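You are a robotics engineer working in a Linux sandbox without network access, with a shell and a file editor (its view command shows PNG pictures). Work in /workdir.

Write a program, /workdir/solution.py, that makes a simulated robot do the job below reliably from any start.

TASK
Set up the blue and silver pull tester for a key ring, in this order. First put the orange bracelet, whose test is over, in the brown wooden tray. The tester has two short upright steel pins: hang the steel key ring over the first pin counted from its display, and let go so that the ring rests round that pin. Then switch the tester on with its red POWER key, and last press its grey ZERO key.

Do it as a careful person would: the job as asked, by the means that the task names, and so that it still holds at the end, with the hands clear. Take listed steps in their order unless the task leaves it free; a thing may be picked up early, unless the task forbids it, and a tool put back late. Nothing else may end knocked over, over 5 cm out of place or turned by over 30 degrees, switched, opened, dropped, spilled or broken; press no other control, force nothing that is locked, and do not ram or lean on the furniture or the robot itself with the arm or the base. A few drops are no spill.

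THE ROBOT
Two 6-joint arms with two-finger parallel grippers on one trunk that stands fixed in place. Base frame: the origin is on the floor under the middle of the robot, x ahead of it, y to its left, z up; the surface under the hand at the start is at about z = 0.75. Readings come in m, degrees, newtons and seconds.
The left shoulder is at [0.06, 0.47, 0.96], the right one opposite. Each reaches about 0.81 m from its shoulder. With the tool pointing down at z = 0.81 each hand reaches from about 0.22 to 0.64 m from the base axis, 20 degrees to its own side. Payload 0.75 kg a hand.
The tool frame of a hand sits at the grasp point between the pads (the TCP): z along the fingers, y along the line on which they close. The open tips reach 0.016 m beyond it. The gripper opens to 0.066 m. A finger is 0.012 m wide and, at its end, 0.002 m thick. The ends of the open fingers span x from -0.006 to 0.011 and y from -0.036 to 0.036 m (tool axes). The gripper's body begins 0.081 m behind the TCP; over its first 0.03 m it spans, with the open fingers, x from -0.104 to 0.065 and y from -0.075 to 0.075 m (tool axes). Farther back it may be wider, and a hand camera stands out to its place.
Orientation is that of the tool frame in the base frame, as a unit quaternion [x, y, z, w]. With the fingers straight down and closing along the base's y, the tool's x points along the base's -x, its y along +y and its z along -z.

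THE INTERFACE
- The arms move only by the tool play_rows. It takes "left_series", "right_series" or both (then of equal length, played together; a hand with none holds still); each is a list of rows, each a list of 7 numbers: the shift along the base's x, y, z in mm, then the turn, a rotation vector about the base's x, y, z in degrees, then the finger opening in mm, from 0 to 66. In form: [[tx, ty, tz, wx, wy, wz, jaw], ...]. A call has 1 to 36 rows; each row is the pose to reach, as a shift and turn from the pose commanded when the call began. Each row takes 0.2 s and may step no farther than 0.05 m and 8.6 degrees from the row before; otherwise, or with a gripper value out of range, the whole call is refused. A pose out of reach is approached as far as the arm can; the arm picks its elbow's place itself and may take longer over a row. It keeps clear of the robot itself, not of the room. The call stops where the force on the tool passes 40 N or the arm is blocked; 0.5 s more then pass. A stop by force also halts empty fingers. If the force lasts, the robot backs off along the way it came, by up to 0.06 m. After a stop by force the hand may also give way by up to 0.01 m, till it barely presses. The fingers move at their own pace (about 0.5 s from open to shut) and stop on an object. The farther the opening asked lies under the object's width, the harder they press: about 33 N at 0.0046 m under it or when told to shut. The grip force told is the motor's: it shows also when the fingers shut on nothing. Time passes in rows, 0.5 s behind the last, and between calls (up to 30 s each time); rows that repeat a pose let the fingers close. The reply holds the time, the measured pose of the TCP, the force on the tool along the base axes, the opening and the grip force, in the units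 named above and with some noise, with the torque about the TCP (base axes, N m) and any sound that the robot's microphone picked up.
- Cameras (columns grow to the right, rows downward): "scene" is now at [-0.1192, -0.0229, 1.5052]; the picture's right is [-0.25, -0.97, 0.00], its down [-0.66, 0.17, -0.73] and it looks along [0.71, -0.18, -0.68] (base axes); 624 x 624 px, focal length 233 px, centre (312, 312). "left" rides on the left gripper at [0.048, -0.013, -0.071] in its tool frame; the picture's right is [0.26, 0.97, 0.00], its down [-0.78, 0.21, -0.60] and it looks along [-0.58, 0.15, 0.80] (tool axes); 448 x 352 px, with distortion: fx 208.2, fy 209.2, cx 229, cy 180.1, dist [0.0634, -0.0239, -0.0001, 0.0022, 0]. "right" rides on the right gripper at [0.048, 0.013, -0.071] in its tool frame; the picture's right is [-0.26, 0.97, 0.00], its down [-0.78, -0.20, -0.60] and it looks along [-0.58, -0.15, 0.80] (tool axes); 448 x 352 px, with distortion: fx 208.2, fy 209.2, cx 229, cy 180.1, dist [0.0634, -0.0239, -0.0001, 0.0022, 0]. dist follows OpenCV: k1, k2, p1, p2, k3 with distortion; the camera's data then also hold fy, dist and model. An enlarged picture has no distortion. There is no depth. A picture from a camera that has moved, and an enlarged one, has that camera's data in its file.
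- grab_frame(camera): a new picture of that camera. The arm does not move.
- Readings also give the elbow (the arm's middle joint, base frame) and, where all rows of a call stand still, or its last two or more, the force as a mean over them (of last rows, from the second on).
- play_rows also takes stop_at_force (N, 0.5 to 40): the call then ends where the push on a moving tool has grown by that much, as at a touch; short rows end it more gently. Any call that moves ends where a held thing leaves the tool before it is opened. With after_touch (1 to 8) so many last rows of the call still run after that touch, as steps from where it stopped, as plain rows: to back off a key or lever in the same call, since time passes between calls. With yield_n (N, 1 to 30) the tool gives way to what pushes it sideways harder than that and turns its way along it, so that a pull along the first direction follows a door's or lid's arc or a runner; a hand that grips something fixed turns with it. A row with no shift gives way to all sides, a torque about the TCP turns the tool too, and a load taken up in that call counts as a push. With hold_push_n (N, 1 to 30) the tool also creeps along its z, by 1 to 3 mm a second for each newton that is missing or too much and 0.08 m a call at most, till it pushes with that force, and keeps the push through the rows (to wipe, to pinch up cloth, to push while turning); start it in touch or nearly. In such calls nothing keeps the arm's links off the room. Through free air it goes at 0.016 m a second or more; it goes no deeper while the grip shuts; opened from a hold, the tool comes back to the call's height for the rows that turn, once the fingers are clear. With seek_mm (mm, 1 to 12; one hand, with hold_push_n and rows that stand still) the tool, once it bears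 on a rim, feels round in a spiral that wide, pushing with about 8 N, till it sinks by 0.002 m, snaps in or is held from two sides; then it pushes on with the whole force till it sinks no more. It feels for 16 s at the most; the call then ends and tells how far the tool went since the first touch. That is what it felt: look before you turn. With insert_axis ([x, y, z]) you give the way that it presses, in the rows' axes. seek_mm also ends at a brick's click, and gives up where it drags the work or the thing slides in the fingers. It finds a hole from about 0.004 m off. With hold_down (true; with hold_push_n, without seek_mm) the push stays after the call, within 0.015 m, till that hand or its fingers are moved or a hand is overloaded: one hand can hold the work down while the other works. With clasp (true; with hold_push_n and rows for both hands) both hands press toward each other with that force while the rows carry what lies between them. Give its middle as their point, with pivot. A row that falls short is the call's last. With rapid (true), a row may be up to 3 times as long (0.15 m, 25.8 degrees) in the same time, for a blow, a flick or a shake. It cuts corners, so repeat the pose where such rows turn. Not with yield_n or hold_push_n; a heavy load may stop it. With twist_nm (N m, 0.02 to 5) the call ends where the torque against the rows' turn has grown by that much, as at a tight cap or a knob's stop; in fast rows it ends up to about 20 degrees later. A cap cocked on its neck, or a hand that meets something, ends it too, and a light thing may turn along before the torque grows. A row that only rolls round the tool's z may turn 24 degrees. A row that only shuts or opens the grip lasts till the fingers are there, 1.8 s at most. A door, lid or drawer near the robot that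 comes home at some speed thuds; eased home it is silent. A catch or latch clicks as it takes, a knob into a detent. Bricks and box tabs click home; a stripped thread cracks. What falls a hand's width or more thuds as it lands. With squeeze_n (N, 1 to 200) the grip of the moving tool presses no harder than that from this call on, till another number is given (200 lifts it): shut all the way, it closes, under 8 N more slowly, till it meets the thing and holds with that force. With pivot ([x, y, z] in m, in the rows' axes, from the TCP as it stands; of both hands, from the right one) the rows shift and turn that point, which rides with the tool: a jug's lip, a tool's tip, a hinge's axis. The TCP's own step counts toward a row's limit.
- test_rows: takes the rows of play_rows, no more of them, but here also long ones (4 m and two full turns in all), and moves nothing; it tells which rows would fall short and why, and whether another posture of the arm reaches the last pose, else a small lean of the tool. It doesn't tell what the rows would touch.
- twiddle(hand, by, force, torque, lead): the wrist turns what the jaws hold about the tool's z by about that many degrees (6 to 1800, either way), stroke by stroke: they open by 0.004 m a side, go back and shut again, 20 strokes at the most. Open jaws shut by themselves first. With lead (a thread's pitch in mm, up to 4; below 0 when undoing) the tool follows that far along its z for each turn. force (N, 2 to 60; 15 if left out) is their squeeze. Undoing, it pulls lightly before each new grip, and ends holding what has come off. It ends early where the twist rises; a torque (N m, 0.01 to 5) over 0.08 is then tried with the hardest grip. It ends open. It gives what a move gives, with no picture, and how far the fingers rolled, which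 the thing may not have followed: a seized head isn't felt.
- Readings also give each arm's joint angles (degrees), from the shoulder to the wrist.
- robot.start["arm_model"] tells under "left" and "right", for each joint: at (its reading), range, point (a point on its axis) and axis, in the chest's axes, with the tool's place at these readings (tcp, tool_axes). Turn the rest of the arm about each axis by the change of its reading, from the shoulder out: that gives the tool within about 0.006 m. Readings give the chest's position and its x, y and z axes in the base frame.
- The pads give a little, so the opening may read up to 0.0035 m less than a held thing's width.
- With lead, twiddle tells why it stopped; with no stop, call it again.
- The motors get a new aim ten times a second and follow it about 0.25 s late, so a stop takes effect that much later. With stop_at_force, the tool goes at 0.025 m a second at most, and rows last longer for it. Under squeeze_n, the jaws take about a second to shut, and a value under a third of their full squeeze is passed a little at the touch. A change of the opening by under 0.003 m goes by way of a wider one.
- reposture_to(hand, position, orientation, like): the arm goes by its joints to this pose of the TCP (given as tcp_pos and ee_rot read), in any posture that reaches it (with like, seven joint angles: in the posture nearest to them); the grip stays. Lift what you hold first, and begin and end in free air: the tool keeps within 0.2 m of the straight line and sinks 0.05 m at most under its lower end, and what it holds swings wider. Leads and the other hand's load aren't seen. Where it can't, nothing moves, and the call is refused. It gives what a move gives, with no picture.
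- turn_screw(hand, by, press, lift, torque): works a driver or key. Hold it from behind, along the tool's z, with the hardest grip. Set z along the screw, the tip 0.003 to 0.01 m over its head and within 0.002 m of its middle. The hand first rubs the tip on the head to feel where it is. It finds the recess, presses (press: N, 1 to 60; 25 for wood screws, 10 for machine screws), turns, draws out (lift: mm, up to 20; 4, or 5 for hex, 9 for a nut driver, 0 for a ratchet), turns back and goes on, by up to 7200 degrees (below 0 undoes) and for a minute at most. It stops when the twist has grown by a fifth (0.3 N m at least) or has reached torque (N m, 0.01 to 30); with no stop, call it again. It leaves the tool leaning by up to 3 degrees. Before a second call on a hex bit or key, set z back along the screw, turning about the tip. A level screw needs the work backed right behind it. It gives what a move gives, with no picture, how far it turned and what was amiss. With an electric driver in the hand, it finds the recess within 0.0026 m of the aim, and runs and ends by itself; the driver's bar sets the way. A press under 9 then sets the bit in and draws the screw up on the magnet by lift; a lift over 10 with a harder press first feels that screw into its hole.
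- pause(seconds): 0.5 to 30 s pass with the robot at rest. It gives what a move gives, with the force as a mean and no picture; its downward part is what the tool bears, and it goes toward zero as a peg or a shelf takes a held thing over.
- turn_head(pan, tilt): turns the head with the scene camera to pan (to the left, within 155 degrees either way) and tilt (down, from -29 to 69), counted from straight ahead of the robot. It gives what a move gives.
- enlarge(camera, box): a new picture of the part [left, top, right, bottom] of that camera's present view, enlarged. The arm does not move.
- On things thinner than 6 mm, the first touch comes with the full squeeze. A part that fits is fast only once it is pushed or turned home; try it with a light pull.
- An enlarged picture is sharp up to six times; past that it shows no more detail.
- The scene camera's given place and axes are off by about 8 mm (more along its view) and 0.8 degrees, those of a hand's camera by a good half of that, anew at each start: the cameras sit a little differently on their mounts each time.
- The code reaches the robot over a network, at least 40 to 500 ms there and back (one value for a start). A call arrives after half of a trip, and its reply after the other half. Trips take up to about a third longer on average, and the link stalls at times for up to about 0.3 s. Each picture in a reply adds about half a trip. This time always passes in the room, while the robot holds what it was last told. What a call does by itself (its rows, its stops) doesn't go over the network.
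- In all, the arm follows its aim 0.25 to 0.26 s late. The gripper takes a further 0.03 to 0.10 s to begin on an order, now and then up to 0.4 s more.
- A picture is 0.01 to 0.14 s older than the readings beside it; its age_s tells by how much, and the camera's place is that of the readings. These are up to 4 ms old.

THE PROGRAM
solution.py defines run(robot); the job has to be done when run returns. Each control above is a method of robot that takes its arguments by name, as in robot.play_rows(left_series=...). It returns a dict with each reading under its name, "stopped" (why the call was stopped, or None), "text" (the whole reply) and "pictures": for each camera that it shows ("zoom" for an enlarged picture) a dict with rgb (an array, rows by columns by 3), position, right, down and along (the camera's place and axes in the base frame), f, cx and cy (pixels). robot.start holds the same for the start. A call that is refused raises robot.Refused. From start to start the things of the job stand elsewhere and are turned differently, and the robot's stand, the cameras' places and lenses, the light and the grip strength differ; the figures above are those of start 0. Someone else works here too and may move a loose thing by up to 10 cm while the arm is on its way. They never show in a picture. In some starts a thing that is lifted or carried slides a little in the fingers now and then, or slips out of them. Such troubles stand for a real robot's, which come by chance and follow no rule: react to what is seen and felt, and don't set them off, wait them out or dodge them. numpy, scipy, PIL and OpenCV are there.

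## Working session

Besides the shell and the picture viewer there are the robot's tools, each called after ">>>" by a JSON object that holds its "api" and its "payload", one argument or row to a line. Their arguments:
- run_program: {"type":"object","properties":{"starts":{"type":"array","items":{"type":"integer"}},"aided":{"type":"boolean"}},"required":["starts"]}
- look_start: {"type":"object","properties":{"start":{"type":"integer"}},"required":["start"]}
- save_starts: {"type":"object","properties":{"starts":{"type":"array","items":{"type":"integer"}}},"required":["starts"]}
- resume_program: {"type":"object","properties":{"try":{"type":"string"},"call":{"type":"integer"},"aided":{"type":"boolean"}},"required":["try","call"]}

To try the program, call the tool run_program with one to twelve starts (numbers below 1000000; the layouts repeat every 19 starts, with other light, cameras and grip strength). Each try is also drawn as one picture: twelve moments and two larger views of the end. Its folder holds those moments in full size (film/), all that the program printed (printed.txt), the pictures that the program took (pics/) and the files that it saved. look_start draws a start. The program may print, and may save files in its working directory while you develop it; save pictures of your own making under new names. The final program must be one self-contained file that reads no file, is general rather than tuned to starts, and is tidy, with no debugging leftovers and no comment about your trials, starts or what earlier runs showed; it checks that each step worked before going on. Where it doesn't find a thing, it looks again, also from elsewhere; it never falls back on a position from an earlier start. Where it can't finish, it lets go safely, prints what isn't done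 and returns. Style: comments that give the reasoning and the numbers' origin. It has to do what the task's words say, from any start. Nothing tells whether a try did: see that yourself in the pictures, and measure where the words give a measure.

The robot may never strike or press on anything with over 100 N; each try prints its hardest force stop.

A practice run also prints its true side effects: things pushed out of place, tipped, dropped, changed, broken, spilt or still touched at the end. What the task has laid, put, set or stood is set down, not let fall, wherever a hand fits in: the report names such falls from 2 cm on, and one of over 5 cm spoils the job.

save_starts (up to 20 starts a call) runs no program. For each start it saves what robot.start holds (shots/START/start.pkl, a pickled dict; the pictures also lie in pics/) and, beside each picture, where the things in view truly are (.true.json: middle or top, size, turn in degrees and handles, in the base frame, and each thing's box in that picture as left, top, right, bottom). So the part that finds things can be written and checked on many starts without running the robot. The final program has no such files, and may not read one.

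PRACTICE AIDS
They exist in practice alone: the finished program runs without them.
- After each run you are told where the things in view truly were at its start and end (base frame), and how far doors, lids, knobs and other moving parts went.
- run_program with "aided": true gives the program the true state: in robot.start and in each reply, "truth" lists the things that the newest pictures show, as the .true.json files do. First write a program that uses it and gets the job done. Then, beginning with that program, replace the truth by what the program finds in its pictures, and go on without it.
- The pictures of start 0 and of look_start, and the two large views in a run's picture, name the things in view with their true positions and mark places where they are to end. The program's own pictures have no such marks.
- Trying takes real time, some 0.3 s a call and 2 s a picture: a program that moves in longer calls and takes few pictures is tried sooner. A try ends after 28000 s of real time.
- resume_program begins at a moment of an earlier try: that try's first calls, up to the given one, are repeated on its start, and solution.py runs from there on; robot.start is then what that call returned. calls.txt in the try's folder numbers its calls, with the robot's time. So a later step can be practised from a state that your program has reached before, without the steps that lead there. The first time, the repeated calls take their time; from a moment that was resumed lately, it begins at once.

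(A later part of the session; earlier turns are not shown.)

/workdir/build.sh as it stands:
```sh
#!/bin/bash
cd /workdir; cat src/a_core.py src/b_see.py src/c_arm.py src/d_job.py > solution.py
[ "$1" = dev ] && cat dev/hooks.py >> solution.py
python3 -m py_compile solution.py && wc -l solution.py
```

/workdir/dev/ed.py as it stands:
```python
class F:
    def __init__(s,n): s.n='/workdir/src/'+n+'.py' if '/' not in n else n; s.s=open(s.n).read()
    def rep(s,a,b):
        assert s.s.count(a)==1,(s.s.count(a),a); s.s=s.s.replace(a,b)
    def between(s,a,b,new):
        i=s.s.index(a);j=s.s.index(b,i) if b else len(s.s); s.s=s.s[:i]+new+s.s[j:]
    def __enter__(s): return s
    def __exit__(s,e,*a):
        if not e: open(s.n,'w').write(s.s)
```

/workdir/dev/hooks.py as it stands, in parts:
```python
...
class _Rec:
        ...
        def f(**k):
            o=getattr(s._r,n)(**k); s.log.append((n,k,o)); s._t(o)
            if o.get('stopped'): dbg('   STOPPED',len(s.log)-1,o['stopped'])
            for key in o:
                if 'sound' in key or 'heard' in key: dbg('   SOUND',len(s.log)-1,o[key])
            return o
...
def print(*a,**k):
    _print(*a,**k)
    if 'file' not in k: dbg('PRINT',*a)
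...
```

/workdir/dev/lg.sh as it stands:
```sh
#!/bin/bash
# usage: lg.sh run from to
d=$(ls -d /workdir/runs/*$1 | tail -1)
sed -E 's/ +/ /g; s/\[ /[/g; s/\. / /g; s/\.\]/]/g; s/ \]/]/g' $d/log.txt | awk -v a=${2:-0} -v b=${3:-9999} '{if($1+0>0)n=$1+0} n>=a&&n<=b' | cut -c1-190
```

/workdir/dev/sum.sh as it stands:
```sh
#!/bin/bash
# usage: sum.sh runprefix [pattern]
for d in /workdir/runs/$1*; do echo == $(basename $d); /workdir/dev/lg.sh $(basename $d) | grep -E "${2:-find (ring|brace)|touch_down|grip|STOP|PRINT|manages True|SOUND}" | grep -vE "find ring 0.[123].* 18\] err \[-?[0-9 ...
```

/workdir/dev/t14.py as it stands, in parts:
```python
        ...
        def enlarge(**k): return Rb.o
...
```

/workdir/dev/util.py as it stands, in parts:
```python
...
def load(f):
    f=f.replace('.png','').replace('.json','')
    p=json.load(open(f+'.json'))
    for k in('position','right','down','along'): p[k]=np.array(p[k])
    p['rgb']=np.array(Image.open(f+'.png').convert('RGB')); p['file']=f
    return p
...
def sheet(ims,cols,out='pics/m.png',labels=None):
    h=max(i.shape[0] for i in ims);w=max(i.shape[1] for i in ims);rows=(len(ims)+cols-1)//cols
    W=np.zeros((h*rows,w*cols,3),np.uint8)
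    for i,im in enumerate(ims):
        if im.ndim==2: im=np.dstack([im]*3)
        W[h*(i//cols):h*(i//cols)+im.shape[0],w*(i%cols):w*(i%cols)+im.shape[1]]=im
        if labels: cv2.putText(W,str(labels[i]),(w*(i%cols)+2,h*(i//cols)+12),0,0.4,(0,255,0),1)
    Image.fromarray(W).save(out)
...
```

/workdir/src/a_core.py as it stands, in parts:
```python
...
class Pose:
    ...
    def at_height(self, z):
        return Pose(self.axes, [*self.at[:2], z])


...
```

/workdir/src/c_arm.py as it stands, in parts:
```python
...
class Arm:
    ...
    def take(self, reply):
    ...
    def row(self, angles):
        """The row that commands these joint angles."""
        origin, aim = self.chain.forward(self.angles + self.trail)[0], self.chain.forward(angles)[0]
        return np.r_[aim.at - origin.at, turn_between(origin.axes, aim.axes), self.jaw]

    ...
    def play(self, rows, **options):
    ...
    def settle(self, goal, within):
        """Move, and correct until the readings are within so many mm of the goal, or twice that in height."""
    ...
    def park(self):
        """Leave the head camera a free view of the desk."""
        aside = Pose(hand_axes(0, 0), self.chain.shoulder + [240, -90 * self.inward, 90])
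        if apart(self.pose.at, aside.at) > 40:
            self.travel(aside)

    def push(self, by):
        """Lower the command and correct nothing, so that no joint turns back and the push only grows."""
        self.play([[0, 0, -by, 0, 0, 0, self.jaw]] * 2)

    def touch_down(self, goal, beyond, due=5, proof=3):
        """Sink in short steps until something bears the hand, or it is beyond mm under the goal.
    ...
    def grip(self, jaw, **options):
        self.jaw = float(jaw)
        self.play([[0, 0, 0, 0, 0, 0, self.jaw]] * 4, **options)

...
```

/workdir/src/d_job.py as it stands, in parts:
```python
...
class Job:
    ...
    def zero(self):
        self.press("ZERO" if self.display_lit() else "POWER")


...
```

```bash
cd /workdir && dev/lg.sh 016_start12 66 128 | cut -c1-150 | grep -v manages | sed -E 's/q \[[^]]*\]//'
```

```text
66 fit [0.1 0.2 1.7 2.3 -1.6 -7.2] 0.92
66 locate True [1.6 -0.3 0 -2.3 0.6 -4.5] [-5.2 -2.5 0.1] [0 -0 -0.1]
68 move l [304 141 120] err [1.2 1.4 2] [-0.1 -0 -0.1] Fz -2.1 w 48.0  
69 move l [304 141 51] err [-2.5 -1.3 3.1] [-0.1 -0.1 -0.3] Fz 6.5 w 48.0  obj [15.9 3.7 -52.1] tilt 0
70 move l [304 141 51] err [0.8 -0.1 -0.6] [-0.3 -0.1 0.6] Fz 3.9 w 48.0  obj [16 0.1 -48.4] tilt 0
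71 find ring 0.80 [310.5 127 0] err [-0 1] rel [1 1]
72 move l [311.9 123.2 16.6] err [-1.4 4.7 -3.5] [0.8 0.5 0] Fz 5.9 w 48.0  obj [1.9 -0.6 -11.1] tilt 0
73 move l [311.9 123.2 16.6] err [4.3 -7 3.2] [-0.8 -0.6 -0.2] Fz -4.3 w 48.0  obj [-11.2 -1.8 -17.8] tilt 0
74 move l [311.9 123.2 16.6] err [-5 4 -4.2] [0.6 0.6 -0.3] Fz -8.6 w 48.0  obj [2.4 3.1 -10.4] tilt 0
75 move l [311.9 123.2 16.6] err [1.5 -0.1 -0] [0.2 -0.2 0.5] Fz -8.9 w 48.0  obj [-3.6 -1.6 -14.6] tilt 0
76 move l [311.9 123.2 11.6] err [-1.8 0.8 -1.7] [-0 0.1 -0] Fz 5.7 w 48.0  obj [-1.7 1.1 -7.9] tilt 0
77 move l [311.9 123.2 6.4] err [-0.1 0.3 -0.3] [0.1 0.1 -0.1] Fz 5.4 w 48.0  obj [-2.7 -0.3 -4.2] tilt 0
78 move l [311.9 123.2 4.2] err [-1.3 0 -0.1] [-0.3 0.2 -0.1] Fz 6.0 w 48.0  obj [-2.6 0.8 -2.1] tilt 0
79 move l [311.9 123.2 2.1] err [-1 0.5 1.4] [0.1 0 -0.3] Fz 10.0 w 48.4  obj [-2.2 0.5 -1.5] tilt 0
80 push -0.8 [311 123.6 3.5] Fz 8.9 obj [-2.5 0.3 -1.5] tilt 0
80 touch_down 2.2 [311 123.6 3.5]
81 find ring 0.77 [308.7 128.8 2.2] err [-1.9 2.8] rel [-1 1.5]
82 grip (0,) w 28.1 [312.9 121.6 3.5] Fz 5.8 obj [-3.3 0.9 -1.5] tilt 1
83 move l [311.9 123.2 40] err [1.5 1 -0.5] [0.1 0.2 -0] Fz -10.8 w 28.1  obj [-2.8 0.1 -1.5] tilt 0
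84 move l [358 43.7 40] err [-0.5 0.5 -3.5] [0 -0.1 0.4] Fz 2.2 w 28.1  obj [-3.5 0.8 -2.5] tilt 0
85 move l [358 43.7 40] err [0.9 -2 1.4] [0.1 0.1 -0.1] Fz -6.0 w 28.1  obj [-3.7 1.4 -2.4] tilt 0
86 find ring 0.63 [355.9 45.7 40.1] err [-3.1 1] rel [-3 4]
87 move l [425 53.2 64] err [-1.8 0.7 -2.1] [0.2 0.2 0.1] Fz 0.1 w 28.1  obj [-4.1 1.3 -1.9] tilt 0
88 fit [0.8 -0.8 -1 -0.1 -0.3 0.2] 0.82
88 locate True [1.5 -0.2 0 -2.4 0.4 -4.6] [-5.6 -3.7 -0.4] [-0.1 -0.1 0]
89 move l [466 35.5 61] err [-0.1 -0.5 -2.4] [-0 0.3 -0] Fz 0.7 w 28.1  obj [-5 0.8 -1.6] tilt 1
90 move l [466 35.5 53.6] err [0.4 -0.6 1.5] [-0.2 -0.1 -0.3] Fz 5.6 w 28.1  obj [-5 1.3 -1.1] tilt 1
91 move l [466 35.5 50.1] err [0.1 0.2 -0] [0.1 -0.2 0.2] Fz 5.4 w 28.1  obj [-5.3 0.8 -1] tilt 0
92 move l [466 35.5 45] err [-0.9 1.1 -2.8] [0 0.3 -0.1] Fz 4.0 w 28.1  obj [-5.5 0.7 -1.3] tilt 1
93 move l [466 35.5 37.3] err [0.7 -0.1 1] [0 0 -0.1] Fz 2.7 w 28.1  obj [-5.5 1.2 -1.3] tilt 0
94 move l [466 35.5 33.3] err [-1.4 0.4 -0.3] [0.1 0 0.3] Fz 4.2 w 28.1  obj [-5 1.2 -1] tilt 0
95 move l [466 35.5 28] err [0.3 0 1.1] [0.1 -0 -0.4] Fz 3.1 w 28.1  obj [-5.6 0.6 -1.1] tilt 0
96 move l [466 35.5 25.2] err [-0.5 -0.2 -0.4] [-0.2 -0.1 0] Fz 5.1 w 28.1  obj [-4.5 1.1 -1.8] tilt 0
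97 move l [466 35.5 22.6] err [-0.9 0.6 -1.7] [0.2 0 -0.1] Fz 4.1 w 28.1  obj [-4.9 0.6 -0.9] tilt 0
98 move l [466 35.5 18.9] err [1.9 -1.5 2.1] [-0.3 -0 0.2] Fz 4.9 w 28.1  obj [-5 0.8 -1] tilt 1
99 push 2.0 [469.5 32.7 21.1] Fz 6.3 obj [-5.1 1.3 -1.1] tilt 0
100 push 2.0 [469.7 32.4 21.1] Fz 8.4 obj [-5.4 1.2 -1.1] tilt 0
101 push 2.0 [469.9 32.2 21] Fz 10.3 obj [-5.7 1.1 -1] tilt 0
102 push -0.9 [469.9 32.1 21] Fz 10.1 obj [-5.7 1.1 -1] tilt 0
102 touch_down 1.7 [469.9 32.1 21]
103 grip (41,) w 41.2 [472.5 33.2 21.3] Fz 9.3 obj [-5.7 -1.6 -1.3] tilt 0
104 move l [472.5 33.2 120] err [-4.2 3.1 -14.3] [1.5 1 0.1] Fz -8.0 w 41.2  
105 move l [300.2 559.9 300] err [-0.9 -7.7 18.8] [0.1 -0.9 -0.3] Fz -9.8 w 41.2  
108 find ring 0.63 [466.7 37.1 18] err [-2.2 -0.8] rel [4.2 57.4]
108 ring_round_pin True
111 display_lit False
112 move l [427.8 157.2 109.2] err [0.6 6.1 -8.3] [0.5 -0.2 0.5] Fz 1.4 w 65.9  
113 fit [-0.7 0.7 1 0.2 0.2 -0] 0.95
113 locate True [1.4 -0.2 0 -2.4 0.5 -4.6] [-6.5 -3.5 0.5] [0.1 0 0]
114 grip (0,) w 0.0 [429.7 161.7 102.5] Fz 2.7 
115 move l [439.7 147.1 65.3] err [-4 0.9 0.7] [0.2 0.2 0.6] Fz 3.0 w 0.0  
116 move l [439.7 147.1 65.3] err [0.9 0.3 -0] [-0.1 0.1 -0] Fz 3.7 w 0.0  
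117 move l [439.7 147.1 55.3] err [0.4 0.5 0.4] [0 -0 0.1] Fz 6.1 w 0.0  
118 push 3.0 [439.6 147.8 53.4] Fz 6.6 
 SOUND 119 click
119 push 3.0 [439.8 147.5 52] Fz 8.7 
120 move l [439.7 147.1 96.3] err [-1.4 -0.6 -7.3] [0.4 0.2 -0.3] Fz -9.5 w 0.0  
121 move l [438.3 146.5 120] err [2 -1 -0.2] [0.2 -0 0.2] Fz -8.6 w 0.0  
122 move l [300.2 559.9 300] err [-0.7 -3.2 10] [-0.9 -0.9 0.1] Fz -9.5 w 0.0  
125 display_lit True
127 zeroed False
128 display_lit True
```

```bash
cd /workdir && for s in 3 14; do dev/sum.sh 016_start$s "find ring 0.[5-9]|grip|STOP|PRINT" | sed -n '4,30p'; done
```

```text
64 find ring 0.76 [228 81 0] err [-0.7 0.6] rel [-222 81]
65 find ring 0.84 [229 80.5 0] err [0.3 0.1] rel [1 -0.5]
84 find ring 0.99 [229.5 84 0] err [0.8 3.6] rel [0.5 3.5]
92 find ring 0.75 [229.7 84.4 1.8] err [1.1 4] rel [0.5 0.5]
93 grip (0,) w 30.1 [226.2 82.3 3.1] Fz 8.3 obj [-1 3 -1.1] tilt 0
 STOPPED 95 stopped in row 6 (left hand): the held thing left the tool; the commanded pose is now the measured one
PRINT Trouble: stopped in row 6 (left hand): the held thing left the tool; the commanded pose is now the measured one
111 grip (16.0,) w 15.9 [227.3 83.7 3.3] Fz 1.1 obj [-1.4 37.3 -1.3] tilt 0
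119 find ring 0.90 [247.5 52.5 0] err [-0.2 0.1] rel [-202.5 52.5]
120 find ring 0.97 [247 52 0] err [-0.7 -0.4] rel [-0.5 -0.5]
131 find ring 0.99 [247 55.5 0] err [-0.7 3.1] rel [0 3.5]
139 find ring 0.68 [247.5 58.5 1.7] err [-0.2 6.1] rel [0.5 3]
140 grip (0,) w 28.3 [245.2 52.1 3] Fz 8.7 obj [1.8 2.5 -1] tilt 1
144 find ring 0.63 [415.6 95.3 38.9] err [-0.1 1.5] rel [1.5 1]
169 grip (41,) w 41.3 [524.9 87 21.1] Fz -0.4 obj [-1 0.2 -1.1] tilt 0
175 find ring 0.62 [521.9 89.2 18] err [-2.8 1.1] rel [2.1 57.4]
181 grip (0,) w 0.0 [485 207.6 102.8] Fz -0.2 
198 grip (0,) w 0.0 [487.3 176.3 102.7] Fz 1.2 
PRINT All four steps are done.
75 find ring 0.81 [379.5 169.5 0] err [-0.6 -0.7] rel [-70.5 169.5]
76 find ring 0.97 [379 170 0] err [-1.1 -0.2] rel [-0.5 0.5]
85 find ring 0.79 [381 169 0] err [0.9 -1.2] rel [2 -1]
93 find ring 0.77 [379.5 170.7 1.6] err [-0.6 0.5] rel [-1 3]
94 grip (0,) w 0.0 [383.5 166.1 3.6] Fz 8.0 obj [14.4 1.7 -1.6] tilt 4
95 grip (48,) w 47.1 [380.5 165.2 3] Fz 8.6 obj [14.5 5.2 -1] tilt 0
PRINT Trouble: the fingers missed the ring
102 find ring 0.91 [390 153 0] err [-0.2 -0.3] rel [-60 153]
103 find ring 0.97 [389.5 153 0] err [-0.7 -0.3] rel [-0.5 0]
108 find ring 0.74 [391 151.5 0] err [0.8 -1.8] rel [1.5 -1.5]
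117 find ring 0.77 [390.4 153.7 1.6] err [0.2 0.4] rel [-1 3]
118 grip (0,) w 28.2 [394.7 146.8 3] Fz 5.2 obj [-2.5 0.5 -1] tilt 0
122 find ring 0.64 [423.1 106.9 38.3] err [-0.4 -0.6] rel [-1.5 1.5]
139 grip (41,) w 40.9 [534.8 102.1 20.1] Fz 8.3 obj [-1.1 -2 -0.1] tilt 0
144 find ring 0.65 [532.2 100.5 18] err [-0.4 -1.9] rel [2.1 57.4]
150 grip (0,) w 0.0 [496.5 219.2 101.3] Fz 3.7 
166 grip (0,) w 0.0 [493.4 186.3 100.8] Fz 2.7 
PRINT All four steps are done.
```

```bash
cd /workdir && dev/lg.sh 016_start14 86 95 | cut -c1-170 ; dev/lg.sh 016_start14 113 119 | cut -c1-170; dev/lg.sh 016_start3 88 96 | cut -c1-170; grep locate runs/016_start14/log.txt runs/016_start3/log.txt; cat dev/show.py
```

```text
86 move l [382.4 165.2 16.6] err [0.1 -1.1 -2.7] [0.3 0.4 0] Fz 5.2 w 48.0 q [41 29 109 16 29 -45] obj [-6.6 -0.3 -11.9] tilt 0
87 move l [382.4 165.2 8.9] err [-1.2 -0.5 1.2] [-0.4 -0.3 -0.1] Fz 5.6 w 48.0 q [41 29 111 17 27 -46] obj [-5.5 0.9 -8.2] tilt 0
88 move l [382.4 165.2 6.6] err [-1.3 0.2 0.9] [-0.2 -0 -0.2] Fz 3.4 w 48.0 q [41 29 110 17 27 -46] obj [-4.8 0.6 -5.5] tilt 0
89 move l [382.4 165.2 5] err [1.4 -0.1 -0.3] [0 0 0.3] Fz 5.3 w 48.0 q [41 30 110 16 27 -45] obj [-6 -1.6 -2.7] tilt 0
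90 move l [382.4 165.2 2.7] err [0.1 -1.6 1] [0.2 -0.3 -0.1] Fz 5.6 w 48.0 q [41 30 110 16 27 -45] obj [-7 0.2 -1.7] tilt 0
91 move l [382.4 165.2 1.7] err [-0.5 -1.3 1.2] [-0.2 -0.2 0] Fz 12.5 w 47.7 q [41 30 110 17 26 -46] obj [-6.5 0.5 -0.9] tilt 0
92 push -1.8 [381.9 164 2.9] Fz 8.4 obj [-6.5 0.5 -0.9] tilt 0
92 touch_down 1.6 [381.9 164 2.9]
93 find ring 0.77 [379.5 170.7 1.6] err [-0.6 0.5] rel [-1 3]
94 grip (0,) w 0.0 [383.5 166.1 3.6] Fz 8.0 obj [14.4 1.7 -1.6] tilt 4
95 grip (48,) w 47.1 [380.5 165.2 3] Fz 8.6 obj [14.5 5.2 -1] tilt 0
PRINT Trouble: the fingers missed the ring
113 move l [392.4 147.7 1.6] err [0.1 -0.8 1.3] [-0.1 -0.1 -0.3] Fz 5.3 w 47.7 q [42 32 105 15 29 -44] obj [-6.7 0.1 -0.9] tilt 0
114 push 2.0 [392.6 147 2.9] Fz 9.8 obj [-6.7 -0.1 -0.9] tilt 0
115 push 2.0 [392.7 146.9 2.8] Fz 13.6 obj [-6.9 -0.1 -0.8] tilt 0
116 push -2.2 [392.8 146.9 2.9] Fz 10.8 obj [-6.9 -0.2 -0.9] tilt 0
116 touch_down 1.5 [392.8 146.9 2.9]
117 find ring 0.77 [390.4 153.7 1.6] err [0.2 0.4] rel [-1 3]
118 grip (0,) w 28.2 [394.7 146.8 3] Fz 5.2 obj [-2.5 0.5 -1] tilt 0
119 move l [392.4 147.7 40] err [-4 3.2 -4.6] [0.8 1 0.4] Fz -10.0 w 28.2 q [42 28 105 13 35 -40] obj [-2.6 -0.4 -1.4] tilt 2
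88 move l [226.2 81.7 4.6] err [-0.5 -0.8 -0.7] [0.1 -0.1 -0.3] Fz 3.6 w 48.0 q [60 33 104 20 44 -100] obj [-2.1 2.1 -1.9] tilt 0
89 move l [226.2 81.7 1.9] err [-0.4 -0.1 1.2] [0 0.2 0.2] Fz 5.3 w 48.0 q [60 33 104 20 44 -101] obj [-1.6 2.6 -1.1] tilt 0
90 push 2.0 [225.9 81.6 3.1] Fz 10.1 obj [-1.5 2.6 -1.1] tilt 0
91 push -0.8 [225.9 81.6 3.1] Fz 7.8 obj [-1.5 2.6 -1.1] tilt 0
91 touch_down 1.8 [225.9 81.6 3.1]
92 find ring 0.75 [229.7 84.4 1.8] err [1.1 4] rel [0.5 0.5]
93 grip (0,) w 30.1 [226.2 82.3 3.1] Fz 8.3 obj [-1 3 -1.1] tilt 0
94 move l [226.2 81.7 40] err [0.2 1.8 -3.6] [0.8 0.1 -0.2] Fz -9.7 w 30.1 q [60 29 103 18 49 -98] obj [-0.8 3 -1.4] tilt 1
 STOPPED 95 stopped in row 6 (left hand): the held thing left the tool; the commanded pose is now the measured one
PRINT Trouble: stopped in row 6 (left hand): the held thing left the tool; the commanded pose is now the measured one
96 move l [414.6 94.8 40] err [-6.2 1.7 -3.7] [1.3 0.2 -0.4] Fz 3.9 w 0.0 q [45 36 89 6 43 -30] 
runs/016_start14/log.txt:16 locate True [-0.9 -0.  -0.3  3.8 -0.5  4.5] [5.4 4.9 0.1] [ 0.   0.1 -0.1]
runs/016_start14/log.txt:80 locate True [-0.8 -0.1 -0.1 -0.5  1.3  2.6] [3.2 0.  0.2] [0.1 0.  0.1]
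runs/016_start14/log.txt:124 locate True [-0.6  0.  -0.2 -0.4  1.3  2.7] [ 2.9  1.  -0.4] [-0.1  0.1  0. ]
runs/016_start14/log.txt:149 locate True [-0.7  0.1 -0.3 -0.4  1.5  2.7] [3.9 1.7 0.6] [0.  0.2 0. ]
runs/016_start14/log.txt:165 locate True [-0.7  0.1 -0.4 -0.3  1.5  2.7] [4.4 1.6 0.2] [-0.1  0.2  0. ]
runs/016_start3/log.txt:16 locate True [-0.1 -0.3 -0.2  0.7  1.2  0.6] [-0.   0.3  0.2] [-0.  0. -0.]
runs/016_start3/log.txt:69 locate True [ 0.1 -0.3 -0.1  1.9  0.4 -0.5] [-1.8  2.   0.1] [-0.1  0.  -0. ]
runs/016_start3/log.txt:146 locate True [-0.  -0.2 -0.1  2.1  0.1 -0.8] [-2.1  1.8 -0.7] [-0.3 -0.1 -0. ]
runs/016_start3/log.txt:180 locate True [-0.1 -0.3 -0.   2.1  0.2 -0.9] [-3.   1.9  0.3] [0.  0.1 0. ]
runs/016_start3/log.txt:197 locate True [-0.1 -0.3 -0.   2.1  0.2 -0.9] [-2.2  2.1  0.3] [-0.1  0.   0. ]
import sys,pickle; sys.path.insert(0,'dev')
from util import *
# usage: show.py cols height run:call,call ...
ims=[];lab=[];H=int(sys.argv[2])
for a in sys.argv[3:]:
    r,c=a.split(':');L=pickle.load(open(sorted(glob.glob(f'runs/*{r}/rec.pkl'))[-1],'rb'))
    for i in c.split(','):
        im=list(L[int(i)][2]['pictures'].values())[0]['rgb'];k=H/im.shape[0]
        ims.append(cv2.resize(im,None,fx=k,fy=k,interpolation=cv2.INTER_AREA));lab.append(r+':'+i)
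sheet(ims,int(sys.argv[1]),labels=lab)
```

```bash
cd /workdir && cat > solution.py <<'E'
def run(robot):
    def show(r):
        t=[t for t in r['truth'] if t['name']=='large key ring']
        print(r['left_gripper_width'],r['left_grasp_force'],r['left_tcp_pos'],r['left_force'],[(x['centre'],x.get('tilt')) for x in t],r['stopped'])
    for j in (42,37,33.5,30,26.5,0):
        show(robot.play_rows(left_series=[[0,0,0,0,0,0,j]]*2,squeeze_n=14))
        if j in(37,30): robot.enlarge(camera='left',box=[140,70,320,211])
    show(robot.play_rows(left_series=[[0,0,20,0,0,0,0],[0,0,40,0,0,0,0]]))
    robot.enlarge(camera='left',box=[140,70,320,211])
E
```

```text
(no output)
```

>>> {"api": "resume_program", "payload": {
  "try": "016_start14",
  "call": 93,
  "aided": true
}}

```text
start 14: the program ran to its end; ended at 145 s after 10 calls; force stops 0; side effects: ring is still touched; picture: runs/017_start14/film.png
truly, at the start (base frame, m): orange bracelet middle [0.246, -0.132, 0.759], turned -100.0 degrees; wooden tray top [0.715, -0.28, 0.754], turned -90.0 degrees; large key ring middle [0.376, 0.163, 0.752], turned 8.0 degrees; tester pins top [0.525, 0.08, 0.768], turned -90.0 degrees; tester power key middle [0.501, 0.202, 0.798], slid to -0.0 (shut 0.0, open 0.002); tester zero key middle [0.501, 0.17, 0.798], slid to -0.0 (shut 0.0, open 0.002); tester slide middle [0.525, -0.003, 0.789], slid to -0.0 (shut 0.0, open 0.045); counter clear key middle [0.506, -0.164, 0.787], slid to -0.0 (shut 0.0, open 0.002); fuser plunger middle [0.6, 0.33, 0.886], slid to -0.0 (shut 0.0, open 0.022); counter add key middle [0.506, -0.196, 0.787], slid to -0.0 (shut 0.0, open 0.002); tally counter middle [0.52, -0.18, 0.767], turned -90.0 degrees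; blue zip pull middle [0.485, 0.388, 0.754], turned -85.0 degrees
truly, at the end (base frame, m): orange bracelet middle [0.748, -0.258, 0.764], turned 138.0 degrees; wooden tray top [0.717, -0.277, 0.754], turned -90.0 degrees; large key ring middle [0.371, 0.167, 0.777], turned -5.0 degrees; tester pins top [0.525, 0.08, 0.768], turned -90.0 degrees; tester power key middle [0.501, 0.202, 0.798], slid to -0.0 (shut 0.0, open 0.002); tester zero key middle [0.501, 0.17, 0.798], slid to -0.0 (shut 0.0, open 0.002); tester slide middle [0.525, -0.003, 0.789], slid to -0.0 (shut 0.0, open 0.045); blue zip pull middle [0.485, 0.388, 0.754], turned -85.0 degrees; fuser plunger middle [0.6, 0.33, 0.886], slid to -0.0 (shut 0.0, open 0.022); cord end fuser middle [0.6, 0.4, 0.813], turned -90.0 degrees; bracelet jig middle [0.685, 0.02, 0.784], turned -90.0 degrees; jig slider middle [0.685, 0.0, 0.783], slid to 0.0 (shut 0.0, open 0.08); counter clear key middle [0.506, -0.164, 0.787], slid to -0.0 (shut 0.0, open 0.002); tally counter middle [0.52, -0.18, 0.767], turned -90.0 degrees; counter add key middle [0.506, -0.196, 0.787], slid to -0.0 (shut 0.0, open 0.002); length of olive paracord middle [0.466, -0.663, 0.752]
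truly, parts that move: tester power key slides from 0 (shut) to 2 (open) mm: -0 at the start, -0 to -0 on the way, -0 at the end; tester zero key slides from 0 (shut) to 2 (open) mm: -0 at the start, -0 to -0 on the way, -0 at the end; tester slide slides from 0 (shut) to 45 (open) mm: -0 at the start, -0 to -0 on the way, -0 at the end; counter clear key slides from 0 (shut) to 2 (open) mm: -0 at the start, -0 to -0 on the way, -0 at the end; fuser plunger slides from 0 (shut) to 22 (open) mm: -0 at the start, -0 to -0 on the way, -0 at the end; counter add key slides from 0 (shut) to 2 (open) mm: -0 at the start, -0 to -0 on the way, -0 at the end; fuser power key slides from 0 (shut) to 2 (open) mm: -0 at the start, -0 to -0 on the way, -0 at the end; jig slider slides from 0 (shut) to 80 (open) mm: 0 at the start, 0 to 0 on the way, 0 at the end
0.0422 0.3 [0.3775, 0.1585, 0.7691] [3.3, -3.7, 5.2] [([0.376, 0.163, 0.752], 0)] None
0.0369 0.1 [0.3776, 0.1589, 0.7691] [3.6, -3.2, 6.0] [([0.376, 0.163, 0.752], 0)] None
0.0338 0.2 [0.378, 0.1592, 0.7693] [3.6, -4.0, 4.8] [([0.376, 0.163, 0.752], 0)] None
0.0301 0.0 [0.3781, 0.1595, 0.7692] [1.9, -2.2, 6.4] [([0.377, 0.163, 0.752], 0)] None
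0.0285 9.2 [0.3781, 0.1598, 0.7692] [-3.6, 2.9, 4.9] [([0.378, 0.162, 0.752], 2)] None
0.0282 12.5 [0.3781, 0.1598, 0.7692] [0.6, 0.3, 7.1] [([0.378, 0.162, 0.752], 2)] None
0.0282 12.5 [0.3722, 0.1645, 0.7938] [7.9, -7.1, -8.9] [([0.372, 0.167, 0.777], 2)] None
```

```bash
cd /workdir && PYTHONPATH=dev python3 - <<'E'
from ed import F
with F('c_arm') as f:
    f.rep("""        self.jaw = float(jaw)
        self.play([[0, 0, 0, 0, 0, 0, self.jaw]] * 4, **options)""",'''        """Open or shut by 4 mm a row. At their own pace the fingers can flick a light thing away."""
        openings = np.linspace(self.width, jaw, max(int(abs(jaw - self.width) / 4), 1) + 1)[1:]
        self.jaw = float(jaw)
        self.play([[0, 0, 0, 0, 0, 0, opening] for opening in (*openings, jaw)], **options)''')
with F('d_job') as f:
    f.between("        way, self.way_back = self.way_back, []","    def calibrate",'''        way, self.way_back = self.way_back, []
        for arm in (self.left, self.right):
            # Fingers that have just lost their load take a second to shut; then they read zero.
            arm.take(arm.robot.pause(seconds=1))
            if way and arm.jaw == 0 and arm.width > 0.3:
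                with contextlib.suppress(*self.troubles):
                    for pose in way[:0:-1]:
                        arm.settle(pose, 8)
                with contextlib.suppress(*self.troubles):
                    arm.touch_down(arm.pose.at_height(way[0].at[2]), 6, proof=1.5)
                with contextlib.suppress(*self.troubles):
                    arm.grip(arm.width + 16)
            with contextlib.suppress(*self.troubles):
                arm.park()

''')
    f.rep("if arm.touch_down(seat, 3) > 10:","if arm.touch_down(seat, 3, proof=1.5) > 10:")
    f.rep('''            self.last_key = key
''','''            self.last_key = key
            arm.push(2)
''')
E
./build.sh dev; dev/lg.sh 016_start5 | grep -E "display_lit|SOUND"
```

```text
1078 solution.py
116 display_lit False
 SOUND 123 click
129 display_lit True
132 display_lit True
 SOUND 139 click
145 display_lit True
```

```bash
cd /workdir && cat > dev/disp.py <<'E'
import sys,pickle; sys.path.insert(0,'dev')
from util import *
import re
ims=[];lab=[]
for d in sorted(glob.glob(f'runs/{sys.argv[1]}*')):
    L=pickle.load(open(d+'/rec.pkl','rb'))
    cs=[int(l.split()[0]) for l in open(d+'/log.txt') if 'display_lit True' in l]
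    for c in (cs[0],cs[-1]):
        im=L[c][2]['pictures']['zoom']['rgb'];h,w=im.shape[:2]
        ims.append(cv2.resize(im[int(h*.38):int(h*.62),int(w*.34):int(w*.66)],(200,150)));lab.append(d[-7:]+':'+str(c))
sheet(ims,6,labels=lab)
E
python3 dev/disp.py 016
```

```text
(no output)
```

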